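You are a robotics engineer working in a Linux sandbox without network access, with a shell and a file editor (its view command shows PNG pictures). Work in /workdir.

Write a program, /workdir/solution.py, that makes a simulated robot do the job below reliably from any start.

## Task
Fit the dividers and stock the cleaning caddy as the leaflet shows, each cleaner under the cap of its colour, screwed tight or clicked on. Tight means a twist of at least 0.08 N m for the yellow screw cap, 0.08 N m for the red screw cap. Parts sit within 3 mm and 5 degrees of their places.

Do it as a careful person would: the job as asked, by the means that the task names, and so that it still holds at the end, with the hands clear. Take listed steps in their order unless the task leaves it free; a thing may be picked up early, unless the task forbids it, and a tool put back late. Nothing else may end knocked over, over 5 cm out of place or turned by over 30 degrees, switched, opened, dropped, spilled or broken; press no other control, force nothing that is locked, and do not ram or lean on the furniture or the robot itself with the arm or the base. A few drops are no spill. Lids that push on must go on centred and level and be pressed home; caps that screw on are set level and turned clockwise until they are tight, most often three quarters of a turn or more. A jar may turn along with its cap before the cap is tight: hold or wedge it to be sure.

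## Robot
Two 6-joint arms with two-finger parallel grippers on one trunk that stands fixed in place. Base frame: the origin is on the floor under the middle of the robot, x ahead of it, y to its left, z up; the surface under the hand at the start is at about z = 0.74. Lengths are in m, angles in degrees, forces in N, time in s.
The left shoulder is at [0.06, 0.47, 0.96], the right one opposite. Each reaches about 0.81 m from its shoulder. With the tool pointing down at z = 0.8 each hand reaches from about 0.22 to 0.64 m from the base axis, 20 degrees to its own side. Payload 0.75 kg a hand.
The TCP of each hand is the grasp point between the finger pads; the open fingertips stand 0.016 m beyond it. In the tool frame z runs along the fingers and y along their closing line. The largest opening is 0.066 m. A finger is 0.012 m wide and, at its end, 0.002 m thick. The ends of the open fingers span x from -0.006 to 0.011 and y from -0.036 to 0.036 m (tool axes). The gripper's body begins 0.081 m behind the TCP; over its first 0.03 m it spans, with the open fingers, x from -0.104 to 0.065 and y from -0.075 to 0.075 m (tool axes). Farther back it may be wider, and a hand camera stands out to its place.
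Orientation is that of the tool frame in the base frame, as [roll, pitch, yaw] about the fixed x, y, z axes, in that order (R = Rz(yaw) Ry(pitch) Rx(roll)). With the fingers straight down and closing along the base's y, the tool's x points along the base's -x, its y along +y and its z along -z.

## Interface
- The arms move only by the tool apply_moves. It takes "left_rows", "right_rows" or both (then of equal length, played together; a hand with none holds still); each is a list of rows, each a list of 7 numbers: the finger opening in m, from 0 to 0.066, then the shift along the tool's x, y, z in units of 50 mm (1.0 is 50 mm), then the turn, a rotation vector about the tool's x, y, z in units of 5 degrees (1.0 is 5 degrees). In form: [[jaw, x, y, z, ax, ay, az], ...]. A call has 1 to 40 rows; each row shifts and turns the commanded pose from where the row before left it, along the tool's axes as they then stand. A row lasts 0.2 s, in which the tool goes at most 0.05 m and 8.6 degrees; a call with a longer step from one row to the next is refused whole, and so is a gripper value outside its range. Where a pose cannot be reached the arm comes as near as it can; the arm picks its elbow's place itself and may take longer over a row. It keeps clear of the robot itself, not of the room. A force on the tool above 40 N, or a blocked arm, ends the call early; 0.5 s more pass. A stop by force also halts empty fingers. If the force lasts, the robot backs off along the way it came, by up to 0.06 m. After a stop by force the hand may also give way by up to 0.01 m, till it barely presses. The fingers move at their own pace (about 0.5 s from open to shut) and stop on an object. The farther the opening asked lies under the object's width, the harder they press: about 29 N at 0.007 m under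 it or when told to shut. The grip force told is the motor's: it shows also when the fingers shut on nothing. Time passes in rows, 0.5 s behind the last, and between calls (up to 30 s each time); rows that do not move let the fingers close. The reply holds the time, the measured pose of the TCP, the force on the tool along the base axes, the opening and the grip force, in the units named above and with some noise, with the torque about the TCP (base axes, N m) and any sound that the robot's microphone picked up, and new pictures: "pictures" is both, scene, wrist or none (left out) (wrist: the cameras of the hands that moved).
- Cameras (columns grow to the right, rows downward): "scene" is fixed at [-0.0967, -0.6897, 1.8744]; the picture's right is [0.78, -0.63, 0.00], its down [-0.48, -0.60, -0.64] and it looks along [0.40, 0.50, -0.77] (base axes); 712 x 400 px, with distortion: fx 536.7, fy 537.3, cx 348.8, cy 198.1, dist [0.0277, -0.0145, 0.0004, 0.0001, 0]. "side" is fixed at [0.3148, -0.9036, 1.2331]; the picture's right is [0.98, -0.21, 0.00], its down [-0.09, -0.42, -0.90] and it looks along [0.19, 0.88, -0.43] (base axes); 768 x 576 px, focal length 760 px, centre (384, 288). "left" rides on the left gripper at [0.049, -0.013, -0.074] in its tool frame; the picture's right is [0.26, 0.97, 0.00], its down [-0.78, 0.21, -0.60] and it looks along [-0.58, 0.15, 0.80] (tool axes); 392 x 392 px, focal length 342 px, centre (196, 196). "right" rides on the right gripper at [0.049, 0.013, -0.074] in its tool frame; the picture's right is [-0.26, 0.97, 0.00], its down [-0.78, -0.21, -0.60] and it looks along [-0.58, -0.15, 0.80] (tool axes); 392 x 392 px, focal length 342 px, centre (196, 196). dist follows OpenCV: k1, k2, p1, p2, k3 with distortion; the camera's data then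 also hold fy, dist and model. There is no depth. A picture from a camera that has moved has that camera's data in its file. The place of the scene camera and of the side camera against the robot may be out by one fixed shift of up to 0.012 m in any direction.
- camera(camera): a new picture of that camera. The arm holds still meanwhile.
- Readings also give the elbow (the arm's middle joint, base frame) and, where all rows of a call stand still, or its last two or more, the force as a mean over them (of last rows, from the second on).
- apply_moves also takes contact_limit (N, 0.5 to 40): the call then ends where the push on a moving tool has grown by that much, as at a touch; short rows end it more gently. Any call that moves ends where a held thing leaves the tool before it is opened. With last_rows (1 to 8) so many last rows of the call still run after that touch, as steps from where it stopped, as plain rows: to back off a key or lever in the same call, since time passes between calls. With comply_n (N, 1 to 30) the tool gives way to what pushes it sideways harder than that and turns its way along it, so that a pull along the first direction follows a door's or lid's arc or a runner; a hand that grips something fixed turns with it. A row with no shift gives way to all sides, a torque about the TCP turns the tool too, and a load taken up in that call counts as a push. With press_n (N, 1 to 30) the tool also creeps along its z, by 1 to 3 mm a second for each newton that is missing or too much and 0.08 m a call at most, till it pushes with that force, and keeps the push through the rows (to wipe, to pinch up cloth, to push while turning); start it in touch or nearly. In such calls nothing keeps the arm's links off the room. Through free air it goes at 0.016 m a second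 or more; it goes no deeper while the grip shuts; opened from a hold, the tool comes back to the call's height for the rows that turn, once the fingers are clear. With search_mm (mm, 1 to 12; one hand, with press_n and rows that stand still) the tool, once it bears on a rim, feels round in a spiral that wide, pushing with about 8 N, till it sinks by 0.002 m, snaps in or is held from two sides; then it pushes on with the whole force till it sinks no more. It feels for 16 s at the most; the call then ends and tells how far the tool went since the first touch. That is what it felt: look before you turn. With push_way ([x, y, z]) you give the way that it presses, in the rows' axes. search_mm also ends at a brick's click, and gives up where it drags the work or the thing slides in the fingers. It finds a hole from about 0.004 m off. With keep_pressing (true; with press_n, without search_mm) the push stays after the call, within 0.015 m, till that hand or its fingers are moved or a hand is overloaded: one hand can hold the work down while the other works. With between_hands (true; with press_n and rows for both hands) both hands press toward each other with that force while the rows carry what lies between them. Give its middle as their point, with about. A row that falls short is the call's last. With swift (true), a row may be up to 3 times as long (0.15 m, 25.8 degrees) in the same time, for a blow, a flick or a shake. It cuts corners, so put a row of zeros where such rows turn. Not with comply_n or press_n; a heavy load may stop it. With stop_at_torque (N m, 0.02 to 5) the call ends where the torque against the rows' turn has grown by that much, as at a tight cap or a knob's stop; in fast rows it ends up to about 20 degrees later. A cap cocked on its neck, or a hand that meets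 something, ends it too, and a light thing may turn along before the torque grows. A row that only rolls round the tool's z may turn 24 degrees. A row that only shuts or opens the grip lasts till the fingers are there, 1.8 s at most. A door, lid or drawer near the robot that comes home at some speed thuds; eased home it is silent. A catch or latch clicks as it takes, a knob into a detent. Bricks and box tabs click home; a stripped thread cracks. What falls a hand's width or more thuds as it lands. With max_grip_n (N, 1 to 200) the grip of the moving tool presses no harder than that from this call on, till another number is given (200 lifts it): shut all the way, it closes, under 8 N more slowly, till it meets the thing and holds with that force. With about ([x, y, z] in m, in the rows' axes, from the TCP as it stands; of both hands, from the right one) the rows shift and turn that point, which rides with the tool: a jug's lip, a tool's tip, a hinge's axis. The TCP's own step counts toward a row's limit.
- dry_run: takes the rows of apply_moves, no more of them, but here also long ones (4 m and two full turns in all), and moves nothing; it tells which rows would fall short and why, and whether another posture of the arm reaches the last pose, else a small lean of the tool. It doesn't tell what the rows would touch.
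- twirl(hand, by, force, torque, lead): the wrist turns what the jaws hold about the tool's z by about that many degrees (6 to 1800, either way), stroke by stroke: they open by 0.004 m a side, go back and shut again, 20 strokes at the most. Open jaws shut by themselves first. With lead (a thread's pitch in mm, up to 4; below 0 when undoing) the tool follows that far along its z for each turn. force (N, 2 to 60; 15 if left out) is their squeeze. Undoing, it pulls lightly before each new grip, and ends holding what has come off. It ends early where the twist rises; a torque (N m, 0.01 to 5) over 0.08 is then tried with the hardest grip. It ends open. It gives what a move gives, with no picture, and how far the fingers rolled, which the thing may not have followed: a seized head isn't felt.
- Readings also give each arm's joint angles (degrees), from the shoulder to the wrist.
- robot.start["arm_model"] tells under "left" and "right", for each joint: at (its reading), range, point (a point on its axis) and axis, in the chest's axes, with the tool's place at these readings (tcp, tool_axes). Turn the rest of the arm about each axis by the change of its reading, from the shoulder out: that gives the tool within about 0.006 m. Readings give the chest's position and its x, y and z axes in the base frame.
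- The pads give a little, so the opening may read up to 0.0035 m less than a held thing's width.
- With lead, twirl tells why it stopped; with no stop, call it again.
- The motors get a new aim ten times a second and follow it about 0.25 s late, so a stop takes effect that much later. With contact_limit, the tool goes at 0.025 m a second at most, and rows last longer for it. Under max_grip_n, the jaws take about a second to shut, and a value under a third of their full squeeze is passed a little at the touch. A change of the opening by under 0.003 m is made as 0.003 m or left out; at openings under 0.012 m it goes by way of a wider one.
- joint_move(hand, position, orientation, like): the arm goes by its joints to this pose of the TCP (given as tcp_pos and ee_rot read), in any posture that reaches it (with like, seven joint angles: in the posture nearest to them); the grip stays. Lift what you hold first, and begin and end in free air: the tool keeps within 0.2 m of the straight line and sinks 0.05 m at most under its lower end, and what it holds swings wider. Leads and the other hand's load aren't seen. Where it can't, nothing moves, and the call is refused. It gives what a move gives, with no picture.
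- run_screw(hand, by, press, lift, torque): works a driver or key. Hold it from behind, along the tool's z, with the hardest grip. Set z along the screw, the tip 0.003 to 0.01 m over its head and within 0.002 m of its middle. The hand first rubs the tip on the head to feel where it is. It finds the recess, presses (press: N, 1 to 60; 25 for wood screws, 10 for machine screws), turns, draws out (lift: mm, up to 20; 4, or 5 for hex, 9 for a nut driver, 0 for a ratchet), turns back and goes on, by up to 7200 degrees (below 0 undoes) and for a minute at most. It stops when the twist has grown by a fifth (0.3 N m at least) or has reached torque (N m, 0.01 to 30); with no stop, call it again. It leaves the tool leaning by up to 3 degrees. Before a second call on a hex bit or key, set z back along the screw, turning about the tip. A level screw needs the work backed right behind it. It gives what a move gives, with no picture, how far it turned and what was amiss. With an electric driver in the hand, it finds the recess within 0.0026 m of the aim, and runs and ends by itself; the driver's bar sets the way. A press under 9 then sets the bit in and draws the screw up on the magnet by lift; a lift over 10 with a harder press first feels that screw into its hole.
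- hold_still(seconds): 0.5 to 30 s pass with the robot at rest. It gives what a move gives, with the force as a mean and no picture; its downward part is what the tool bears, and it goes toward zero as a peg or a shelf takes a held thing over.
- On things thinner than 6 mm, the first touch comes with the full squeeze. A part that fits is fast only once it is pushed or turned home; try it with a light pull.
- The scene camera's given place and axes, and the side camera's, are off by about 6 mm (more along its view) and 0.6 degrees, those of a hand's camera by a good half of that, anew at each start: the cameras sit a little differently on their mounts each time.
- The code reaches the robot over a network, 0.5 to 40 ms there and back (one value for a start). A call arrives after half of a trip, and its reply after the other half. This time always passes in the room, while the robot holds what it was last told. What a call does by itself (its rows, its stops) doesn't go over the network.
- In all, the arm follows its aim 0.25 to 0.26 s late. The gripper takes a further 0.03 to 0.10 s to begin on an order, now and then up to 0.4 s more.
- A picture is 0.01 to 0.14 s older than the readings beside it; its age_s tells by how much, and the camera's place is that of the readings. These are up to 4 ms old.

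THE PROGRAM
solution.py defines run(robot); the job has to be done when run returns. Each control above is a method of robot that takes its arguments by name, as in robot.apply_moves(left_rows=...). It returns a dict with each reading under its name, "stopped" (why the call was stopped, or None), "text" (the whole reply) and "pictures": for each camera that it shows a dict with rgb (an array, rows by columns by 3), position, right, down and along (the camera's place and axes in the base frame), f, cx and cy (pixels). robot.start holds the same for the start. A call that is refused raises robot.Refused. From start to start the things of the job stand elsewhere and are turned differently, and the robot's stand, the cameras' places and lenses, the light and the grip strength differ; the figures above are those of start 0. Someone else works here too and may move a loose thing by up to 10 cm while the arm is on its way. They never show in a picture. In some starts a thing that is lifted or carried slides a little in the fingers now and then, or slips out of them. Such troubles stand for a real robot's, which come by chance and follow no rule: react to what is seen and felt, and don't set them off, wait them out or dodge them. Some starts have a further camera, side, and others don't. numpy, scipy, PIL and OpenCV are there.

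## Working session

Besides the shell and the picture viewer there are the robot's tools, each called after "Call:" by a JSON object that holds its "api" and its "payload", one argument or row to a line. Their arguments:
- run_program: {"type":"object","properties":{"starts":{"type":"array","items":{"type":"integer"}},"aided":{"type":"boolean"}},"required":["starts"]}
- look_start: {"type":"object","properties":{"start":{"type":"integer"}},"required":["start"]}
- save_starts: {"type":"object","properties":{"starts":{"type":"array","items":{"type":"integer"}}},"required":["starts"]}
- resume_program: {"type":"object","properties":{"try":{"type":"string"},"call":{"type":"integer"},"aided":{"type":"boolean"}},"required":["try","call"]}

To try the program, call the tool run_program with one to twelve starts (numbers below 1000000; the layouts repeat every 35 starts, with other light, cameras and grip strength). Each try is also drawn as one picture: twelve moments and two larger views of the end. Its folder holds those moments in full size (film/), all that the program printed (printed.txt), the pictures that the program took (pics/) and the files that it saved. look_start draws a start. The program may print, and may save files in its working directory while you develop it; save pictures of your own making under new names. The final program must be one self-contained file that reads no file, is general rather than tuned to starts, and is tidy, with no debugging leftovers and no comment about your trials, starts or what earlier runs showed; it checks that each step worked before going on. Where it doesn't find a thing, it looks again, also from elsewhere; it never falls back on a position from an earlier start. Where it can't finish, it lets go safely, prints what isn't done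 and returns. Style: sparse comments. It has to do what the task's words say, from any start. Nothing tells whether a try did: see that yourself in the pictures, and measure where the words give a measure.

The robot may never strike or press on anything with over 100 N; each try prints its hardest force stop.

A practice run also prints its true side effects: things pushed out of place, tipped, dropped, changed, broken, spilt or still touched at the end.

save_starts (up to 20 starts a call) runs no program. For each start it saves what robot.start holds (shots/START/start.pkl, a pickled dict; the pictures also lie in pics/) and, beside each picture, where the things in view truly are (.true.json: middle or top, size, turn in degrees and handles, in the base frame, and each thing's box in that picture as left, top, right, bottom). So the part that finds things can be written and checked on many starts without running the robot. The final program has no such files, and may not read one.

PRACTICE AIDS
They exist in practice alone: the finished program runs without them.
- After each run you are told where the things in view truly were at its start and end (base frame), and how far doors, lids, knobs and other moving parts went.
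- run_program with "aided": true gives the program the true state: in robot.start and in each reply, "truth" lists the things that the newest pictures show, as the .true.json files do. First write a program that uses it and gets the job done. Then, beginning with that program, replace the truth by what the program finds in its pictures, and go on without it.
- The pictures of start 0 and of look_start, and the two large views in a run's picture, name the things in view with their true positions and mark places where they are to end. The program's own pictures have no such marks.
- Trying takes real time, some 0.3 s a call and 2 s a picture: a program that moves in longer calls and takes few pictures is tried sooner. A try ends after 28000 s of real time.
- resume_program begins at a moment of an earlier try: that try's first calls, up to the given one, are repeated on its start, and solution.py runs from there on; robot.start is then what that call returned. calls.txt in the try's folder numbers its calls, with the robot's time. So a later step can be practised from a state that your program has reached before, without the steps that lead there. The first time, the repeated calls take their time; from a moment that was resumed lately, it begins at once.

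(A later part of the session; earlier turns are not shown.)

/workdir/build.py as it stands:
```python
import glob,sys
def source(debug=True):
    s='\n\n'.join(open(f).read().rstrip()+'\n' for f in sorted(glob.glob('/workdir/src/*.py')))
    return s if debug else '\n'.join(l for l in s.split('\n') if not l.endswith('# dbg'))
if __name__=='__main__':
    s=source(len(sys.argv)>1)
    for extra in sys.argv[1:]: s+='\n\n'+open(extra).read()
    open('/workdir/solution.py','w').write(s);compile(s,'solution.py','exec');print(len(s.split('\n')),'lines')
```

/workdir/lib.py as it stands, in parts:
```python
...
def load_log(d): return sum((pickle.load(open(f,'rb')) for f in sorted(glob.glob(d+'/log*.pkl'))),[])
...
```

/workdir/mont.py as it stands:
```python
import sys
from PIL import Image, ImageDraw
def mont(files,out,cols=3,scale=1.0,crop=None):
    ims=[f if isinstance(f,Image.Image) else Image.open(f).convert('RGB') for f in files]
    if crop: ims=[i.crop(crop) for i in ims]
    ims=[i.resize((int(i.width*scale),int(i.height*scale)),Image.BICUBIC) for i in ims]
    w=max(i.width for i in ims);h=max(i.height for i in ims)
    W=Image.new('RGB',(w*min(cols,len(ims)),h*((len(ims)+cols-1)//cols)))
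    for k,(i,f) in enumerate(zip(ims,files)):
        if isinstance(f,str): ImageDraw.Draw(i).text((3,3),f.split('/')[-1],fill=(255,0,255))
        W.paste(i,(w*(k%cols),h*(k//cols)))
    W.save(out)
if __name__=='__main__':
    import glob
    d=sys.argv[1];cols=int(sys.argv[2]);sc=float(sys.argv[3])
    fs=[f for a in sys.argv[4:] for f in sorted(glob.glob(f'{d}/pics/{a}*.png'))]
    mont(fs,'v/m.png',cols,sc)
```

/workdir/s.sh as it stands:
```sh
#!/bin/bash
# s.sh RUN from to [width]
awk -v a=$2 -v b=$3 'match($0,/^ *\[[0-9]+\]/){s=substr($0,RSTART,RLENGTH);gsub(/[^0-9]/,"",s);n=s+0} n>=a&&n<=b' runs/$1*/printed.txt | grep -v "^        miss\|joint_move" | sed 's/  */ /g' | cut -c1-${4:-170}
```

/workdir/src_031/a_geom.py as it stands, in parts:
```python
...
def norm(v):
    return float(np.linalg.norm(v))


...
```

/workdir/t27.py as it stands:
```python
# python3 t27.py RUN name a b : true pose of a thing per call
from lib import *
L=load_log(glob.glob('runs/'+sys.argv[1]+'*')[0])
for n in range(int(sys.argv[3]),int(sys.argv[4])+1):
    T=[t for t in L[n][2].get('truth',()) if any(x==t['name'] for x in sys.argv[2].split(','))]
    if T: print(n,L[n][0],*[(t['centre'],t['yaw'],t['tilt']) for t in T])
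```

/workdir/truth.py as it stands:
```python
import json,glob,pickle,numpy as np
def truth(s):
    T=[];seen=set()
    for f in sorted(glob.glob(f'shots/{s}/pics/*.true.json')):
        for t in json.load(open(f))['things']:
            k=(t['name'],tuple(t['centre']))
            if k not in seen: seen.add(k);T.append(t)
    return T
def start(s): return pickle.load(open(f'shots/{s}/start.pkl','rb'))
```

```bash
cd /workdir && cat src/c_pic.py; python3 build.py; awk 'length>125' solution.py | wc -l; awk 'length>120' solution.py | wc -l;  awk '{ if (length>m) m=length } END {print m}' solution.py; grep -n "dbg\|DEBUG\|print(" solution.py
```

```text
# the range of hue in degrees, and the saturation from which a paint counts
HUES = {"red": (-11, 15, 0.33), "orange": (14, 40, 0.38), "yellow": (36, 68, 0.36), "green": (72, 145, 0.3),
        "teal": (167, 197, 0.34), "blue": (196, 236, 0.28), "purple": (243, 301, 0.26)}
TABLE_TINT = (-0.19, -0.06)  # the logarithms of its red and its blue over its green
OPPONENT = np.array([[0.23, 0.23, 0.23], [0.707, -0.707, 0.0], [0.408, 0.408, -0.816]], np.float32)


def white_balance(pictures):
    """The gains that give the table, the commonest green in these pictures, its own colour."""
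    pixels = np.vstack([cv2.GaussianBlur(data["rgb"].astype(np.float32), (0, 0), 1.5)[::3, ::3].reshape(-1, 3) for data in pictures])
    pixels = pixels[(pixels.max(1) < 235) & (pixels.min(1) > 45)]
    tints = np.log(pixels[:, ::2] / pixels[:, 1:2])
    tints = tints[np.abs(tints.mean(1) + 0.135) < 0.065]
    counts, reds, blues = np.histogram2d(*tints.T, bins=60, range=[(-0.45, 0.15), (-0.3, 0.3)])
    red, blue = np.unravel_index(cv2.GaussianBlur(counts, (0, 0), 1.5).argmax(), counts.shape)
    return np.exp(np.clip([TABLE_TINT[0] - reds[red], 0, TABLE_TINT[1] - blues[blue]], -0.15, 0.15)).astype(np.float32)


def camera_pose(data):
    u, _, v = np.linalg.svd(np.c_[data["right"], data["down"], data["along"]])
    return frame(data["position"], u @ v)


class Picture:
    """A camera's picture, with a map of how much each pixel looks like each paint."""

    def __init__(self, data, gains):
        self.rgb = data["rgb"]
        self.size = np.array(self.rgb.shape[1::-1])
        self.focal = np.array([data["f"], data.get("fy", data["f"])])
        self.middle = np.array([data["cx"], data["cy"]]) - 0.5
        self.dist = np.asarray(data.get("dist", np.zeros(5)), float)
        self.given = camera_pose(data)
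        raw = cv2.GaussianBlur(self.rgb.astype(np.float32), (0, 0), 0.7)
        glare = ramp(raw.min(2), 190, 235)
        self.colour, img = raw @ OPPONENT.T, raw * (gains + glare[..., None] * (1 - gains))
        hue, sat, val = cv2.split(cv2.cvtColor(img / 255, cv2.COLOR_RGB2HSV))
        self.paint = {}
        for name, (low, high, least) in HUES.items():
            off, width = wrap(hue - (low + high) / 2, 360), (high - low) / 2
            if name == "orange":  # where red is clipped, orange drifts toward yellow
                off = np.where(off > 0, off * ramp(raw[..., 0], 262, 238), off)
            self.paint[name] = (ramp(np.abs(off), width + 3.5, width - 3.5) * ramp(sat, least - 0.1, least + 0.1)
                                * ramp(sat * val, 0.03, 0.09))
        sheen = 0.48 * ramp(np.abs(hue - 184), 16, 9) * ramp(sat, 0.12, 0.24) * ramp(val, 0.2, 0.3)
        self.paint["teal"] = np.maximum(self.paint["teal"], sheen)
        warmth = img[..., 0] / (img[..., 1] + 1)
        self.paint["white"] = ramp(warmth, 0.8, 1.0) * ramp(sat, 0.3, 0.2) * ramp(val, 0.12, 0.3)
        self.paint["metal"] = self.paint["white"] * 0.6
        self.paint["none"] = glare
        self.paint["dark"] = ramp(val, 0.55, 0.15) * ramp(sat * val, 0.16, 0.08)

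    def project(self, Q):
        xy = Q[:, :2] / Q[:, 2:]
        if self.dist.any():
            k1, k2, p1, p2, k3 = self.dist
            x, y = xy.T
            r = np.minimum(x * x + y * y, 1.5)
            s = 1 + r * (k1 + r * (k2 + r * k3))
            xy = np.c_[x * s + 2 * p1 * x * y + p2 * (r + 2 * x * x), y * s + p1 * (r + 2 * y * y) + 2 * p2 * x * y]
        return xy * self.focal + self.middle

    def flow(self, Q, centre):
        """How the points' pixels move with a shift of their thing and a turn about its centre."""
        shift = np.zeros((len(Q), 2, 3))
        shift[:, 0, 0], shift[:, 1, 1], shift[:, :, 2] = 1, 1, -Q[:, :2] / Q[:, 2:]
        shift *= self.focal[:, None] / Q[:, 2, None, None]
        return np.concatenate([shift, np.cross((Q - centre)[:, None], shift)], axis=2)

    def rays(self, uv):
        xy = (np.asarray(uv, float).reshape(-1, 2) - self.middle) / self.focal
        if self.dist.any():
            xy = cv2.undistortPoints(xy[:, None], np.eye(3), self.dist)[:, 0]
        d = np.c_[xy, np.ones(len(xy))]
        return d / np.linalg.norm(d, axis=1, keepdims=True)

    def inside(self, uv, margin=3):
        return ((uv > margin) & (uv < self.size - 1 - margin)).all(-1)


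def sample(img, uv):
    shape = uv.shape[:-1]
    flat = uv.reshape(-1, uv.shape[-2], 2).astype(np.float32)
    out = cv2.remap(img, flat, None, cv2.INTER_LINEAR, borderMode=cv2.BORDER_REPLICATE)
    return out.reshape(shape + img.shape[2:])


def cast(pieces, rays):
    """The nearest piece along each camera ray (-1 for none); pieces are (name, solid, pose in the camera)."""
    depth, which = np.full(len(rays), np.inf), np.full(len(rays), -1)
    last = None
    for k, (name, solid, T) in enumerate(pieces):
        if T is not last:
            origin, local, last = inv(T)[:3, 3], rays @ T[:3, :3], T
        t = solid.hit(origin, local)
        closer = t < depth
        depth[closer], which[closer] = t[closer], k
    return which, depth


class Outline:
    """Points on the visible borders of one thing, as a camera should see them."""

    def __init__(self, pic, thing, T, others):
        pieces = [(thing.name, solid, T) for solid in thing.solids] + others
        rims = [self.rim(pic, solid, T, k) for k, solid in enumerate(thing.solids) if solid.traced]
        rim = np.vstack(rims)
        self.X, self.normal, self.owner = rim[:, :3], rim[:, 3:5], rim[:, 5].astype(int)
        self.follow(pic, T)
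        self.keep(pic.inside(self.uv))
        if thing.label[0] and abs(T[:3, 2] @ T[:3, 3]) > 0.92 * norm(T[:3, 3]):  # from above, a label's edge passes for the foot
            self.keep(self.X[:, 2] > thing.label[0] - thing.label[1])
        if not len(self.uv):
            return
        paints = np.array([p[1].paint for p in pieces] + ["none"])
        own = np.arange(len(pieces) + 1) < len(thing.solids)
        probes = pic.rays(self.uv + np.array([-0.7, 0.7, 3.0, -3.0])[:, None, None] * self.normal)
        distance = np.linalg.norm(self.Q, axis=1)
        which, depth = cast(pieces, np.vstack([probes, self.Q / distance[:, None]]))
        which, depth = which.reshape(5, -1), depth.reshape(5, -1)
        which[(paints[which] == "dark") & (depth > distance + 0.012)] = -1
        within, beside, beyond, deeper = which[:4]
        self.inner, self.outer = paints[self.owner], paints[beside]
        self.keep(own[within] & (paints[within] == self.inner) & (self.outer != self.inner) & (self.outer != "dark")
                  & (distance < depth[4] + 1.5 * MM) & (paints[beyond] == self.outer)
                  & ((paints[deeper] != "dark") | (self.inner == "dark")))

    @staticmethod
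    def rim(pic, solid, T, owner):
        Q = carry(T, solid.verts)
        if Q[:, 2].min() < 0.008:
            return np.zeros((0, 6))
        uv = pic.project(Q)
        a = cv2.convexHull(uv.astype(np.float32), returnPoints=False)[:, 0]
        b = np.roll(a, -1)
        side = uv[b] - uv[a]
        length = np.linalg.norm(side, axis=1) + 1e-9
        ends = np.cumsum(length)
        s = np.arange(2, min(ends[-1], 6000), 4)
        e = np.searchsorted(ends, s)
        f = 1 - (ends[e] - s) / length[e]
        f = (f / Q[b[e], 2] / (f / Q[b[e], 2] + (1 - f) / Q[a[e], 2]))[:, None]
        normal = side[e, ::-1] * [1, -1] / length[e, None]
        normal *= np.sign(((uv[a[e]] - uv.mean(0)) * normal).sum(1))[:, None]
        return np.c_[solid.verts[a[e]] * (1 - f) + solid.verts[b[e]] * f, normal, np.full(len(s), owner)]

    def keep(self, mask):
        for key, value in list(vars(self).items()):
            setattr(self, key, value[mask])

    def follow(self, pic, T):
        self.Q = carry(T, self.X)
        self.uv = pic.project(self.Q)
        self.flow = pic.flow(self.Q, T[:3, 3])

    def contrast(self, pic, inside, outside, rows=slice(None)):
        """How well the paints at these pairs of places suit the borders; one row for each point."""
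        total = np.zeros(inside.shape[:2], np.float32)
        for names, sign in ((self.inner[rows], 1), (self.outer[rows], -1)):
            for name in set(names):
                at = names == name
                step = sign * (sample(pic.paint[name], inside[at]) - sample(pic.paint[name], outside[at]))
                faint = name in ("white", "metal") and sign < 0
                total[at] += 0.6 * np.abs(step) if name == "none" else 0.3 * step if faint else step
        return np.clip(total, 0, 1) * pic.inside(inside, 0) * pic.inside(outside, 0)

    def align(self, pic, S):
        """A rough change of pose, drawn from the covariance S, that lays the outline on the paint."""
        rows = slice(None, None, 1 + len(self.uv) // 90)
        flow, uv, normal = self.flow[rows], self.uv[rows, None], self.normal[rows, None]
        rng, root = np.random.default_rng(0), np.linalg.cholesky(S)
        mean, scatter = np.zeros(6), 1.4 * np.eye(6)
        for _ in range(5):
            draws = mean + np.vstack([np.zeros(6), rng.normal(size=(500, 6))]) @ scatter.T
            moved = (flow @ root @ draws.T).transpose(0, 2, 1)
            reach = np.clip(0.5 * moved.std(1).mean(), 2, 8)
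            at = uv + moved
            score = sum(self.contrast(pic, at - d * normal, at + d * normal, rows).mean(0) for d in (reach, reach / 2))
            best = draws[np.argsort(0.006 * (draws ** 2).sum(1) - score)[:25]]
            mean = best.mean(0)
            scatter = np.linalg.cholesky(np.cov(best.T) + 0.12 * scatter @ scatter.T)
        return root @ best[:5].mean(0)

    def search(self, pic, reach):
        """The two likeliest borders on each normal: their offsets in pixels and their weights."""
        line = self.uv[:, None] + np.arange(-reach - 3, reach + 4)[:, None] * self.normal[:, None]
        along = self.normal[:, None, ::-1] * [1, -1]
        colour = sum(sample(pic.colour, line + k * along) for k in (-1.2, 0, 1.2)) / 3
        slope = np.linalg.norm(colour[:, 3:-1] - colour[:, 1:-3], axis=2) / 2
        n = line.shape[1]
        step = sum(self.contrast(pic, line[:, 3 - k:n - 3 - k], line[:, 3 + k:n - 3 + k]) for k in (2, 3)) / 2
        left, mid, right = slope[:, :-2], slope[:, 1:-1], slope[:, 2:]
        score = ((mid >= left) & (mid > right)) * ramp(step, 0.05, 0.6) * mid / (mid + 4) * ramp(mid, 1.0, 2.5)
        offset = np.arange(-reach, reach + 1) + 0.5 * (left - right) / np.minimum(left - 2 * mid + right, -1e-6)
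        best = np.argsort(-score, axis=1)[:, :2]
        return np.take_along_axis(offset, best, 1), np.take_along_axis(score, best, 1)


Fit = namedtuple("Fit", "step information share points")


def trace(pic, thing, start, S, others, within=None):
    """Fit a thing's outline from the pose start, known to the covariance S; within limits its shift in pixels."""
    outline = Outline(pic, thing, start, others)
    if len(outline.uv) < 14:
        return None
    T, search = start, S
    if within:
        flow = outline.flow.mean(0)
        search = S - S @ flow.T @ np.linalg.solve(flow @ S @ flow.T + within ** 2 * np.eye(2), flow @ S)
    if np.einsum("nij,jk,nik->n", outline.flow, search, outline.flow).mean() > 2.5 ** 2:
        T = nudge(start, outline.align(pic, search))
        outline = Outline(pic, thing, T, others)
    # the seventh unknown is how far blur swells the outline
    prior = block_diag(np.linalg.inv(S), 1 / 0.35 ** 2)
    for reach, width in ((7, 3.0), (5, 1.6), (3, 0.9), (3, 0.7)):
        if width == 0.9 and norm(gap(start, T) * [1, 1, 1, 0.1, 0.1, 0.1]) > 2 * MM:
            outline = Outline(pic, thing, T, others)
        n = len(outline.uv)
        if n < 14:
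            return None
        offsets, scores = outline.search(pic, reach)
        J = np.c_[np.einsum("ni,nij->nj", outline.normal, outline.flow), np.ones(n)]
        so_far, step = np.r_[gap(start, T), 0], np.zeros(7)
        variance = (0.5 * width) ** 2 * max(1, n / 30)
        for _ in range(4):
            miss = offsets - (J @ step)[:, None]
            weights = scores / (1 + (miss / width) ** 2) ** 2
            pick = np.arange(n), weights.argmax(1)
            H = J.T @ (J * weights[pick][:, None]) / variance
            step = np.linalg.solve(H + prior, J.T @ (weights * offsets)[pick] / variance - prior @ so_far)
        T = nudge(T, step[:6])
        outline.follow(pic, T)
    good = ((np.abs(miss) < 1.1) & (scores > 0.08)).any(1)
    plain = (outline.inner != "metal") & (np.abs(outline.X[:, 2] - thing.label[0]) >= thing.label[1])
    information = H[:6, :6] - np.outer(H[:6, 6], H[6, :6]) / (H[6, 6] + prior[6, 6])
    return Fit(gap(start, T), information, good.sum() / max((good | plain).sum(), 0.4 * n), n)
2079 lines
16
31
137
1988:                print(f"the {lost.name} slipped out")
2017:                print(f"trouble: {trouble}")
2078:    print("not done: " + "; ".join(undone) if undone else "the caddy is stocked")
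```

```bash
cd /workdir && cat > lint.py <<'E'
import ast,sys,collections,builtins
src=open('solution.py').read();t=ast.parse(src)
used=collections.Counter()
for n in ast.walk(t):
    if isinstance(n,ast.Name) and isinstance(n.ctx,ast.Load): used[n.id]+=1
    if isinstance(n,ast.Attribute) and isinstance(n.ctx,ast.Load): used[n.attr]+=1
defined=set(dir(builtins))
for n in ast.walk(t):
    names=[]
    if isinstance(n,(ast.FunctionDef,ast.ClassDef)): names=[n.name]
    elif isinstance(n,ast.Name) and isinstance(n.ctx,ast.Store): names=[n.id]
    elif isinstance(n,ast.Attribute) and isinstance(n.ctx,ast.Store): names=[n.attr]
    elif isinstance(n,ast.alias): names=[n.asname or n.name]
    elif isinstance(n,ast.arg): defined.add(n.arg)
    for x in names:
        defined.add(x)
        if not used[x] and x not in('_','__init__','run'): print('unused',x,getattr(n,'lineno',0))
for n in ast.walk(t):
    if isinstance(n,ast.Name) and n.id not in defined: print('undefined',n.id,n.lineno)
    if isinstance(n,ast.FunctionDef):
        loads={m.id for m in ast.walk(n) if isinstance(m,ast.Name) and isinstance(m.ctx,ast.Load)}
        for m in ast.walk(n):
            x=m.id if isinstance(m,ast.Name) and isinstance(m.ctx,ast.Store) else m.arg if isinstance(m,ast.arg) else None
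            if x and x not in loads and x!='_': print('unused local',n.name,x,m.lineno)
for i,l in enumerate(src.split('\n'),1):
    if len(l)>120: print('long',i,len(l),l.strip()[:70])
E
python3 lint.py
```

```text
unused tilt 58
unused local cast name 300
unused local rest T 671
unused local in_view self 770
unused local blob_guesses count 847
unused local drawn_in self 1139
unused local vantages self 1215
unused local home self 1249
unused local stand self 1509
undefined refusal 1028
undefined trouble 2017
long 135 127 solids += [Solid(block((x - 4.5, x + 4.5), (s * 60.7, s * 67), (4, 57)
long 218 133 pixels = np.vstack([cv2.GaussianBlur(data["rgb"].astype(np.float32), (
long 319 129 if thing.label[0] and abs(T[:3, 2] @ T[:3, 3]) > 0.92 * norm(T[:3, 3])
long 683 122 lifting = (last[1] - q[1]) / np.interp(last[1], (0, 45 * DEG), (4.5 * 
long 783 123 if thing.fast and thing in self.dividers and (self.caddy in queue or s
long 817 137 moved.loosen(spread(3, 3, 4, 0) if moved.parent in self.cleaners else 
long 863 124 if covered > (0.07 if thing in self.cleaners else 0.15) * shape.sum() 
long 877 128 yaws = np.arange(0, 360, 12) * DEG if self.rack.pose is None else head
long 928 125 return shown.mean(), (sample(pic.paint[thing.paint], uv[None, plain]) 
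long 936 121 guesses = (self.caddy_guesses(C, pic) if thing is self.caddy else self
long 945 129 merit = fit.share * ramp(shown, 0.45, 0.65) * (ramp(fill, 0.7, 0.9) if
long 1050 126 (0, -45, -90, 42), (42, 0, -90, 30), (-45, 0, -130, 40), (-90, 0, -125
long 1080 133 return np.vstack([np.zeros((0, 3))] + [carry(T, skin(solid, pitch)) fo
long 1084 123 points = carry(T, np.vstack([hand_skin(round(arm.width if arm.held els
long 1114 125 part = {arm.name + "_rows": np.array(own + [[arm.jaw] + [0] * 6] * (co
long 1132 121 """Come down anew until the point, given in the tool, stands at its pl
long 1166 121 spare = min(self.clearance(arm, T) - (0.018 if min(norm((T - end)[:2, 
long 1230 131 way = [(frame(f * (self.home(arm) - T)[:3, 3]) @ T, balls, 0.032 - 0.0
long 1393 126 for side, x, yaw, lean, roll in product((1, -1), (0, 12, -12), (0, 180
long 1404 121 heights = {"bottle": (75, 80), "shaker": (76,), "can": (88,)}.get(piec
long 1543 127 + [arm.joints(self.drawn_in(arm, raised(tool, dz)), -5 * DEG) for dz i
long 1592 127 watched = {thing: tool @ inv(worker.where()) @ thing.where() for thing
long 1598 123 foot = carry(watched.get(self.caddy, self.caddy.where()), MM * np.arra
long 1640 133 self.post(arm, part, target, [tool, raised(tool, rise), *sweep], [*map
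long 1822 129 places = [(200 * share, standing(*BENCH[:3, 3] + (0.05 * share, -0.1 *
long 1829 121 vias = [standing(x, y, TABLE + lift, heading(T)) for T in (caddy.where
long 1865 121 """Draw the tray nearer if a slanted grip would jam a divider in its c
long 1871 122 while beyond < 0.1 and all(arm.joints(frame(-beyond * away) @ T @ tool
long 1884 133 return [self.holding(self.left, seat @ frame((end * along * MM, 0, hei
long 1954 127 lead -= np.clip(0.4 * self.off_cell(cleaner)[:3] @ self.caddy.where()[
long 2050 125 self.call("apply_moves", **{arm.name + "_rows": [[arm.jaw, *down.tolis
```

```bash
cd /workdir && cat t33.py; ls runs; sed -n 1,60p lib.py
```

```text
# python3 t33.py RUN upto names : calls in which things truly moved
from lib import *
L=load_log(glob.glob('runs/'+sys.argv[1]+'*')[0]);last={}
for n in range(min(len(L),int(sys.argv[2]))):
    out=[]
    for t in L[n][2].get('truth',()):
        if any(x in t['name'] for x in sys.argv[3].split(',')):
            c=np.array(t['centre']);p=last.setdefault(t['name'],c)
            if norm(c-p)>0.0018: out.append(f"{t['name']} {np.round((c-p)*1e3).astype(int).tolist()}");last[t['name']]=c
    if out: print(n,*out)
003_start0
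004_start0
004_start3
005_start30
006_start0
007_start0
008_start0
009_start1
009_start2
009_start4
009_start5
009_start7
009_start9
010_start1
011_start1
012_start1
013_start1
014_start2
015_start3
016_start3
017_start3
018_start4
019_start4
020_start6
021_start11
022_start11
022_start15
022_start25
023_start11
024_start25
025_start25
026_start27
027_start43
028_start43
029_start43
030_start46
030_start50
031_start47
031_start55
import glob,pickle,time,sys
import os
for _f in sorted(glob.glob('/workdir/'+os.environ.get('SRC','src')+'/*.py')): exec(compile(open(_f).read(),_f,'exec'))
import truth as TR
from PIL import Image
from mont import mont
np.set_printoptions(suppress=True,linewidth=200,formatter={'float':lambda x:'%6.2f'%x})
U=np.repeat([MM,DEG],3)
def tname(n):
    w=n.split()
    if n=='cleaning caddy': return 'caddy'
    if w[-1] in('cap','lid'): return w[0]+' cap'
    return n
def true_pose(things,thing):
    c=[t for t in things if thing.name.startswith(tname(t['name']))]
    if not c: return None
    t=min(c,key=lambda t:np.linalg.norm(np.array(t['centre'])-thing.centre()))
    return t
def errs(sc,things):
    for th in sc.known():
        t=true_pose(things,th)
        if t is None: continue
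        per={'caddy':np.pi,'divider':np.pi,'bottle':np.pi/2}.get(th.kind)
        print('   %-16s'%th.name,(th.centre()-t['centre'])/MM,'%5.1f'%(wrap(heading(th.where())-t['yaw']*DEG,per)/DEG if per else 0),'sd',np.sqrt(np.diag(sc.belief.P)[th.slots])/U)
def overlay(sc,arm,pic,scale=1.5,things=None):
    im=cv2.resize(pic.rgb,None,fx=scale,fy=scale,interpolation=cv2.INTER_CUBIC);C=arm.camera.where()
    arm.fingers.solids=finger_shapes(round(arm.width,4),True)
    for th in (things or sc.known())+[arm.fingers]:
        if th.pose is None: continue
        o=Outline(pic,th,inv(C)@th.where(),sc.pieces(C,th))
        if len(o.uv)==0: continue
        off,w=o.search(pic,3);good=((abs(off)<1.1)&(w>.08)).any(1)
        for uv,g in zip(o.uv,good): cv2.circle(im,tuple(int(x) for x in ((uv+.5)*scale-.5)*8),8,(255,0,255) if g else (0,255,255),-1,8,3)
    return Image.fromarray(im)
class Replay:
    Refused=KeyError
    def __init__(s,L): s.L=L;s.start=L[0][2];s.n=0
    def __getattr__(s,name):
        def f(**kw):
            s.n+=1;assert s.L[s.n][0]==name,(s.n,name,s.L[s.n][0]);return s.L[s.n][2]
        return f
def load_log(d): return sum((pickle.load(open(f,'rb')) for f in sorted(glob.glob(d+'/log*.pkl'))),[])
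def truth_of(L):
    T={}
    for _,_,r in L:
        for t in r.get('truth',()): T[(t['name'],round(t['centre'][0],2) if t['name']=='short divider' else 0)]=t
    return list(T.values())
class _U(pickle.Unpickler):
    def persistent_load(s,n): return globals().get(n)
def load_ck(path): return _U(open('/workdir/runs/'+path,'rb')).load()
def load_at(run,n): return _U(open(f'/workdir/v/at_{run}_{n}.pkl','rb')).load()
```

```bash
cd /workdir && cat dry.py; df -h /workdir | tail -1
```

```text
# python3 dry.py starts... : the whole job on perfect kinematics and sight; reports near misses
from lib import *
import io,contextlib,collections
class Fake:
    Refused=KeyError
class Dry(Job):
    def survey(s):
        T=TR.truth(s.n);T=list(T.values()) if isinstance(T,dict) else T;shorts=sorted([t for t in T if t['name'].startswith('short')],key=lambda t:-t['centre'][0])
        for th in s.things:
            t=shorts[int(th.name[-1])-1] if th.name.startswith('short') else [t for t in T if tname(t['name'])==th.name][0]
            th.pose=standing(*t['centre'][:2],t['foot_top_z'][0],t['yaw']*DEG)
        s.label_known=True;s.rack.pose=standing(*s.dividers[1].pose[:3,3],np.pi/2)
        for k in range(4): s.follow({arm:s.way_to(arm,s.overview(arm,*SURVEY[arm.name][k])) for arm in s.arms})
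    def follow(s,paths,free=True):
        who=[f for f in (sys._getframe(k).f_code.co_name for k in (1,2,3))]
        n=max(map(len,paths.values()));s.rows+=n+3
        for k in range(n):
            for arm,path in paths.items(): arm.q=path[min(k,len(path)-1)];arm.read=arm.chain(arm.q)[0];arm.width=arm.width if arm.held else arm.jaw
            for arm in paths:
                o=s.other(arm);pts=carry(arm.where(),np.vstack([hand_skin(round(arm.width,3)),s.load_skin(arm,0.01)]));loc=carry(inv(o.where()),pts)
                d=min(x.distance(loc) for x in finger_shapes(round(o.width,3),False)+GRIPPER)
                if d<0.015: print('NEAR',s.step,arm.name,k,n,round(d*1e3),'balls %.0f'%(s.apart(arm,arm.where())/MM),arm.where()[:3,3],o.where()[:3,3])
                if d<0.015: s.notes[(s.step,'ARM',arm.name,*who)]=min(round(d*1e3),s.notes.get((s.step,'ARM',arm.name,*who),99))
                if 'travel' in who or who[0]=='fetch_caddy':
                    d=s.room(pts,s.load_of(arm))
                    if d<0.004 and 'centre' not in s.step: s.notes[(s.step,'THING',arm.name,*who)]=min(round(d*1e3),s.notes.get((s.step,'THING',arm.name,*who),99))
        for arm in paths:
            if norm(arm.where()[:3,3]-s.home(arm)[:3,3])<0.01 and who[1] in('bring','post'): s.notes[(s.step,'HOME',arm.name,*who)]=0
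    def take_aim(s,arm): pass
    def shoot(s,arm): s.shots+=1
    def observe(s,arm,pic,things,focus):
        for t in s.things: t.doubted=False
        return {t:1 for t in s.things}
    def seek(s,arm,thing): s.travel(arm,s.overview(arm,*thing.centre()[:2]));s.observe(0,0,0,0)
    def slide_tray(s,shift):
        for t in [t for t in s.loose(s.caps) if t.pose[2,3]>.742]: t.pose=frame(shift)@t.pose
        Job.slide_tray(s,shift)
    def pick(s,arm,thing,grip,lift): s.w=grip.width;Job.pick(s,arm,thing,grip,lift)
    def jaws(s,arm,opening,**k): arm.jaw=min(opening,OPEN);arm.width=arm.jaw or s.w
    def press(s,*a): s.heard='snap';Job.press(s,*a)
    def call(s,control,**k):
        s.left.width=0.043;s.move(s.left,s.left.where()@frame(R=about(2,STROKE)));return {'stopped':'torque asked'}
    def attempt(s,step,thing): s.step=step.__name__+' '+thing.name;return Job.attempt(s,step,thing)
import lib;lib.tr=lambda *a:None
for n in map(int,sys.argv[1:]):
    r=Fake();r.start=TR.start(n);job=Dry(r);job.n=n;job.notes={};job.rows=job.shots=0;t0=time.time();out=io.StringIO()
    with contextlib.redirect_stdout(out): undone=job.work()
    open(f'v/dry{n}.txt','w').write(out.getvalue())
    print(n,undone[:1],'rows',job.rows,'shots',job.shots,'%.0fs'%(time.time()-t0),[l for l in out.getvalue().split('\n') if 'trouble' in l][:3])
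    for k,v in job.notes.items(): print('    ',*k,v)
/dev/vda        252G  3.5G   78G   5% /
```

```bash
cd /workdir && cat > t35.py <<'E'
# true jumps of things far from both hands
from lib import *
for d in sorted(glob.glob('runs/0[123]*')):
    if not glob.glob(d+'/log*.pkl'): continue
    L=load_log(d);last={};prev=None;seen=0
    for n,(c,k,r) in enumerate(L):
        if 'left_tcp_pos' in r: prev,now=(now if n else None),np.array([r['left_tcp_pos'],r['right_tcp_pos']])
        for t in r.get('truth',()):
            if t['name']=='short divider': continue
            seen+=1;x=np.array(t['centre']);p=last.setdefault(t['name'],x);last[t['name']]=x
            if norm(x-p)>0.012 and np.linalg.norm(now-x,axis=1).min()>0.09: print(d,n,t['name'],np.round((x-p)*1e3),'hand %.2f'%np.linalg.norm(now-x,axis=1).min())
    print(d,len(L),seen)
E
python3 t35.py 2>&1 | tail -70
```

```text
runs/011_start1 108 1512
runs/012_start1 164 2296
runs/013_start1 2 28
runs/014_start2 183 2562
runs/018_start4 69 966
runs/022_start11 15 210
runs/022_start15 74 1036
runs/022_start25 17 238
runs/024_start25 113 1582
runs/027_start43 125 1750
runs/028_start43 46 long divider [-36.00 -24.00 -66.00] hand 0.12
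runs/028_start43 432 6048
runs/029_start43 871 12194
runs/030_start46 56 long divider [-59.00  15.00   0.00] hand 0.10
runs/030_start46 56 yellow screw cap [-56.00 -17.00   0.00] hand 0.14
runs/030_start46 56 blue spray cap [-45.00  -5.00   0.00] hand 0.14
runs/030_start46 56 purple shaker lid [-44.00 -16.00   0.00] hand 0.14
runs/030_start46 131 yellow screw cap [ 39.00  10.00   0.00] hand 0.15
runs/030_start46 131 blue spray cap [ 35.00   5.00   0.00] hand 0.12
runs/030_start46 131 purple shaker lid [ 34.00   9.00   0.00] hand 0.18
runs/030_start46 131 red screw cap [ 44.00   6.00   0.00] hand 0.10
runs/030_start46 179 cleaning caddy [ -3.00 -23.00   0.00] hand 0.12
runs/030_start46 179 long divider [ -3.00 -23.00   0.00] hand 0.12
runs/030_start46 728 10192
runs/030_start50 42 blue spray cap [ -4.00  -3.00  15.00] hand 0.17
runs/030_start50 42 green shaker lid [ -1.00  -3.00  16.00] hand 0.16
runs/030_start50 42 red screw cap [  0.00  -3.00  16.00] hand 0.14
runs/030_start50 44 yellow screw cap [  9.00   3.00  -8.00] hand 0.21
runs/030_start50 44 blue spray cap [  3.00   4.00 -16.00] hand 0.26
runs/030_start50 44 green shaker lid [  5.00   4.00 -16.00] hand 0.27
runs/030_start50 44 purple shaker lid [ 11.00   2.00  -6.00] hand 0.21
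runs/030_start50 44 red screw cap [  3.00   4.00 -16.00] hand 0.28
runs/030_start50 172 cleaning caddy [-12.00 -12.00   0.00] hand 0.26
runs/030_start50 172 long divider [-12.00 -13.00   0.00] hand 0.26
runs/030_start50 1309 18326
runs/031_start47 765 10710
runs/031_start55 53 long divider [-13.00   4.00   0.00] hand 0.09
runs/031_start55 53 yellow screw cap [-13.00  -1.00   0.00] hand 0.13
runs/031_start55 53 orange spray cap [-15.00  -1.00   0.00] hand 0.15
runs/031_start55 53 red screw cap [-15.00   1.00   0.00] hand 0.09
runs/031_start55 69 blue spray cap [ -1.00   0.00  15.00] hand 0.16
runs/031_start55 69 green shaker lid [  0.00   0.00  15.00] hand 0.16
runs/031_start55 69 red screw cap [  1.00   0.00  15.00] hand 0.14
runs/031_start55 71 blue spray cap [ -3.00   0.00 -15.00] hand 0.24
runs/031_start55 71 green shaker lid [  1.00   0.00 -15.00] hand 0.24
runs/031_start55 71 red screw cap [  0.00   0.00 -15.00] hand 0.25
runs/031_start55 626 8764
```

```bash
cd /workdir && ./s.sh 031_start55 49 75 190; python3 t27.py 031_start55 "long divider,red screw,purple shaker lid" 62 72; for r in 029_start43 030_start46 030_start50 031_start47 031_start55; do echo $r; grep "^grip.*divider" runs/$r/printed.txt; done
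```

```text
[49] 80s 19 l [0.5843, 0.1348, 0.8345] w0.066 g0.0 F[-7.7, 4.3, 0.9] 
 [50] left sees green_cap:0.82 blue_cap:0.98 purple_sha:0.84 blue_can:0.79 orange_can:0.60 short_divi:0.90 short_divi:0.69 long_divid:0.93 red_bottle:0.76
[51] 82s 2 l [0.5861, 0.1354, 0.8187] w0.0196 g0.1 F[3.6, -0.8, 0.0] 
[52] 83s 3 l [0.5854, 0.1357, 0.7921] w0.0196 g0.0 F[-3.2, 1.3, 1.6] 
[53] 84s 5 l [0.5658, 0.1382, 0.7924] w0.0119 g0.5 F[9.7, -4.7, -3.2] 
[54] 85s 1 l [0.5629, 0.1343, 0.7929] w0.0258 g0.1 F[8.4, -3.4, -1.7] 
[55] 86s 4 l [0.5624, 0.1339, 0.8416] w0.0258 g0.1 F[0.5, 0.5, -1.9] 
[57] 91s 15 l [0.478, 0.1729, 0.9868] w0.0258 g0.1 F[-0.2, 0.9, -2.4] 
 [58] left sees red_cap:0.89 green_cap:0.82 purple_cap:0.86 blue_cap:0.98 short_divi:0.91 short_divi:0.81 long_divid:0.85
[59] 94s 10 l [0.3196, 0.1725, 1.0177] w0.0258 g0.0 F[3.8, -3.9, 0.2] 
 refit caddy 0.46 -> 0.90 [ 5.41 5.72 5.38 0.06 -0.34 0.21]
 [60] left sees orange_cap:1.00 yellow_cap:0.96 purple_cap:0.88 green_cap:0.90 blue_cap:1.00 short_divi:0.88 long_divid:0.96 caddy:0.90
grip long divider [ 70.00 0.00 45.00] cost 44 [164.05 19.39 86.03]
[61] 100s 19 l [0.6585, 0.1924, 0.8349] w0.066 g0.1 F[-8.1, 3.1, 0.2] 
 [62] left sees purple_sha:0.62 long_divid:0.81 short_divi:0.13
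[63] 101s 2 l [0.6484, 0.1905, 0.8181] w0.0202 g0.0 F[10.4, -3.0, -1.9] 
[64] 102s 3 l [0.6466, 0.1902, 0.7941] w0.0202 g0.0 F[-6.5, 2.3, 1.8] 
[65] 103s 4 l [0.6521, 0.1878, 0.7982] w0.0202 g0.0 F[1.2, 0.2, 1.8] 
[66] 105s 4 l [0.6515, 0.1894, 0.7975] w0.0202 g0.0 F[1.8, -0.7, 0.8] 
[67] 106s 2 l [0.6427, 0.1917, 0.7902] w0.0088 g1.0 F[11.5, -3.6, -2.7] 
[68] 107s 1 l [0.6423, 0.1914, 0.7907] w0.0041 g32.9 F[8.2, -2.9, 0.5] 
[69] 108s 3 l [0.6382, 0.1901, 0.8239] w0.002 g33.2 F[1.8, -0.8, -5.2] 
[70] 115s 27 r [0.2156, -0.0853, 0.9365] w0.066 g0.1 F[1.8, 4.4, -0.2] 
 post az -128 dip 41 dist 0.29
[71] 120s 22 l [0.3087, 0.0976, 0.8746] w0.0019 g33.1 F[2.9, -3.9, -2.1] 
 [72] left sees purple_cap:0.88 caddy:0.80 long_divid:0.61
 [73] right sees green_cap:1.00 red_cap:1.00 long_divid:0.95 short_divi:0.87 short_divi:1.00 caddy:0.57
 off [ 5.34 3.27 12.31 -0.96 -1.08 -1.07]
[74] 122s 2 l [0.3048, 0.0924, 0.8655] w0.0019 g32.9 F[-0.7, 2.9, -0.3] 
[75] 123s 4 l [0.3021, 0.0945, 0.8638] w0.0019 g33.1 F[0.7, -0.2, 0.5] 
62 camera ([0.655, 0.124, 0.772], -89.0, 0) ([0.437, 0.041, 0.751], -89.0, 0)
63 apply_moves ([0.655, 0.124, 0.772], -89.0, 0) ([0.437, 0.041, 0.751], -89.0, 0)
64 apply_moves ([0.655, 0.124, 0.772], -89.0, 0) ([0.437, 0.041, 0.751], -89.0, 0)
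65 apply_moves ([0.655, 0.124, 0.772], -89.0, 0) ([0.437, 0.041, 0.751], -89.0, 0)
66 apply_moves ([0.655, 0.124, 0.772], -89.0, 0) ([0.437, 0.041, 0.751], -89.0, 0)
67 apply_moves ([0.652, 0.125, 0.772], -88.0, 4) ([0.435, 0.04, 0.751], -88.0, 0)
68 apply_moves ([0.65, 0.124, 0.772], -88.0, 4) ([0.434, 0.04, 0.752], -88.0, 0)
69 apply_moves ([0.646, 0.123, 0.805], -88.0, 11) ([0.434, 0.04, 0.757], -88.0, 7)
70 apply_moves ([0.647, 0.123, 0.805], -88.0, 11) ([0.435, 0.04, 0.757], -88.0, 7)
71 apply_moves ([0.31, 0.03, 0.855], -90.0, 1) ([0.437, 0.04, 0.751], -88.0, 0)
72 camera ([0.31, 0.03, 0.855], -90.0, 1) ([0.437, 0.04, 0.751], -88.0, 0)
029_start43
grip long divider [ 70.00   0.00  45.00] cost 38 [167.66  19.67  85.81]
grip short divider 1 [ 32.00   0.00  45.00] cost 16 [177.10  19.82  89.31]
grip short divider 2 [ 32.00   0.00  45.00] cost 4 [179.72  -0.02 -89.89]
030_start46
grip long divider [ 70.00   0.00  45.00] cost 20 [176.62  19.76  95.35]
grip short divider 1 [ 18.00   0.00  45.00] cost 8 [-179.72  20.26  98.00]
grip short divider 2 [ 32.00   0.00  45.00] cost 13 [-174.71  29.93  97.79]
030_start50
grip long divider [ 70.00   0.00  45.00] cost 53 [158.54  28.28  79.37]
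grip short divider 1 [ 32.00   0.00  45.00] cost 34 [167.43  19.12  86.11]
grip short divider 2 [ 32.00   0.00  45.00] cost 10 [-179.72  19.79  90.36]
031_start47
grip long divider [ 70.00   0.00  45.00] cost 38 [166.27  19.62  85.27]
grip short divider 1 [ 18.00   0.00  45.00] cost 20 [173.68  20.08  87.60]
grip short divider 2 [ 32.00   0.00  45.00] cost 4 [179.94  -0.12 -90.10]
031_start55
grip long divider [ 70.00   0.00  45.00] cost 44 [164.05  19.39  86.03]
grip short divider 1 [ 18.00   0.00  45.00] cost 26 [170.20  19.19  87.48]
grip short divider 2 [ 32.00   0.00  45.00] cost 7 [179.83   9.84  91.25]
```

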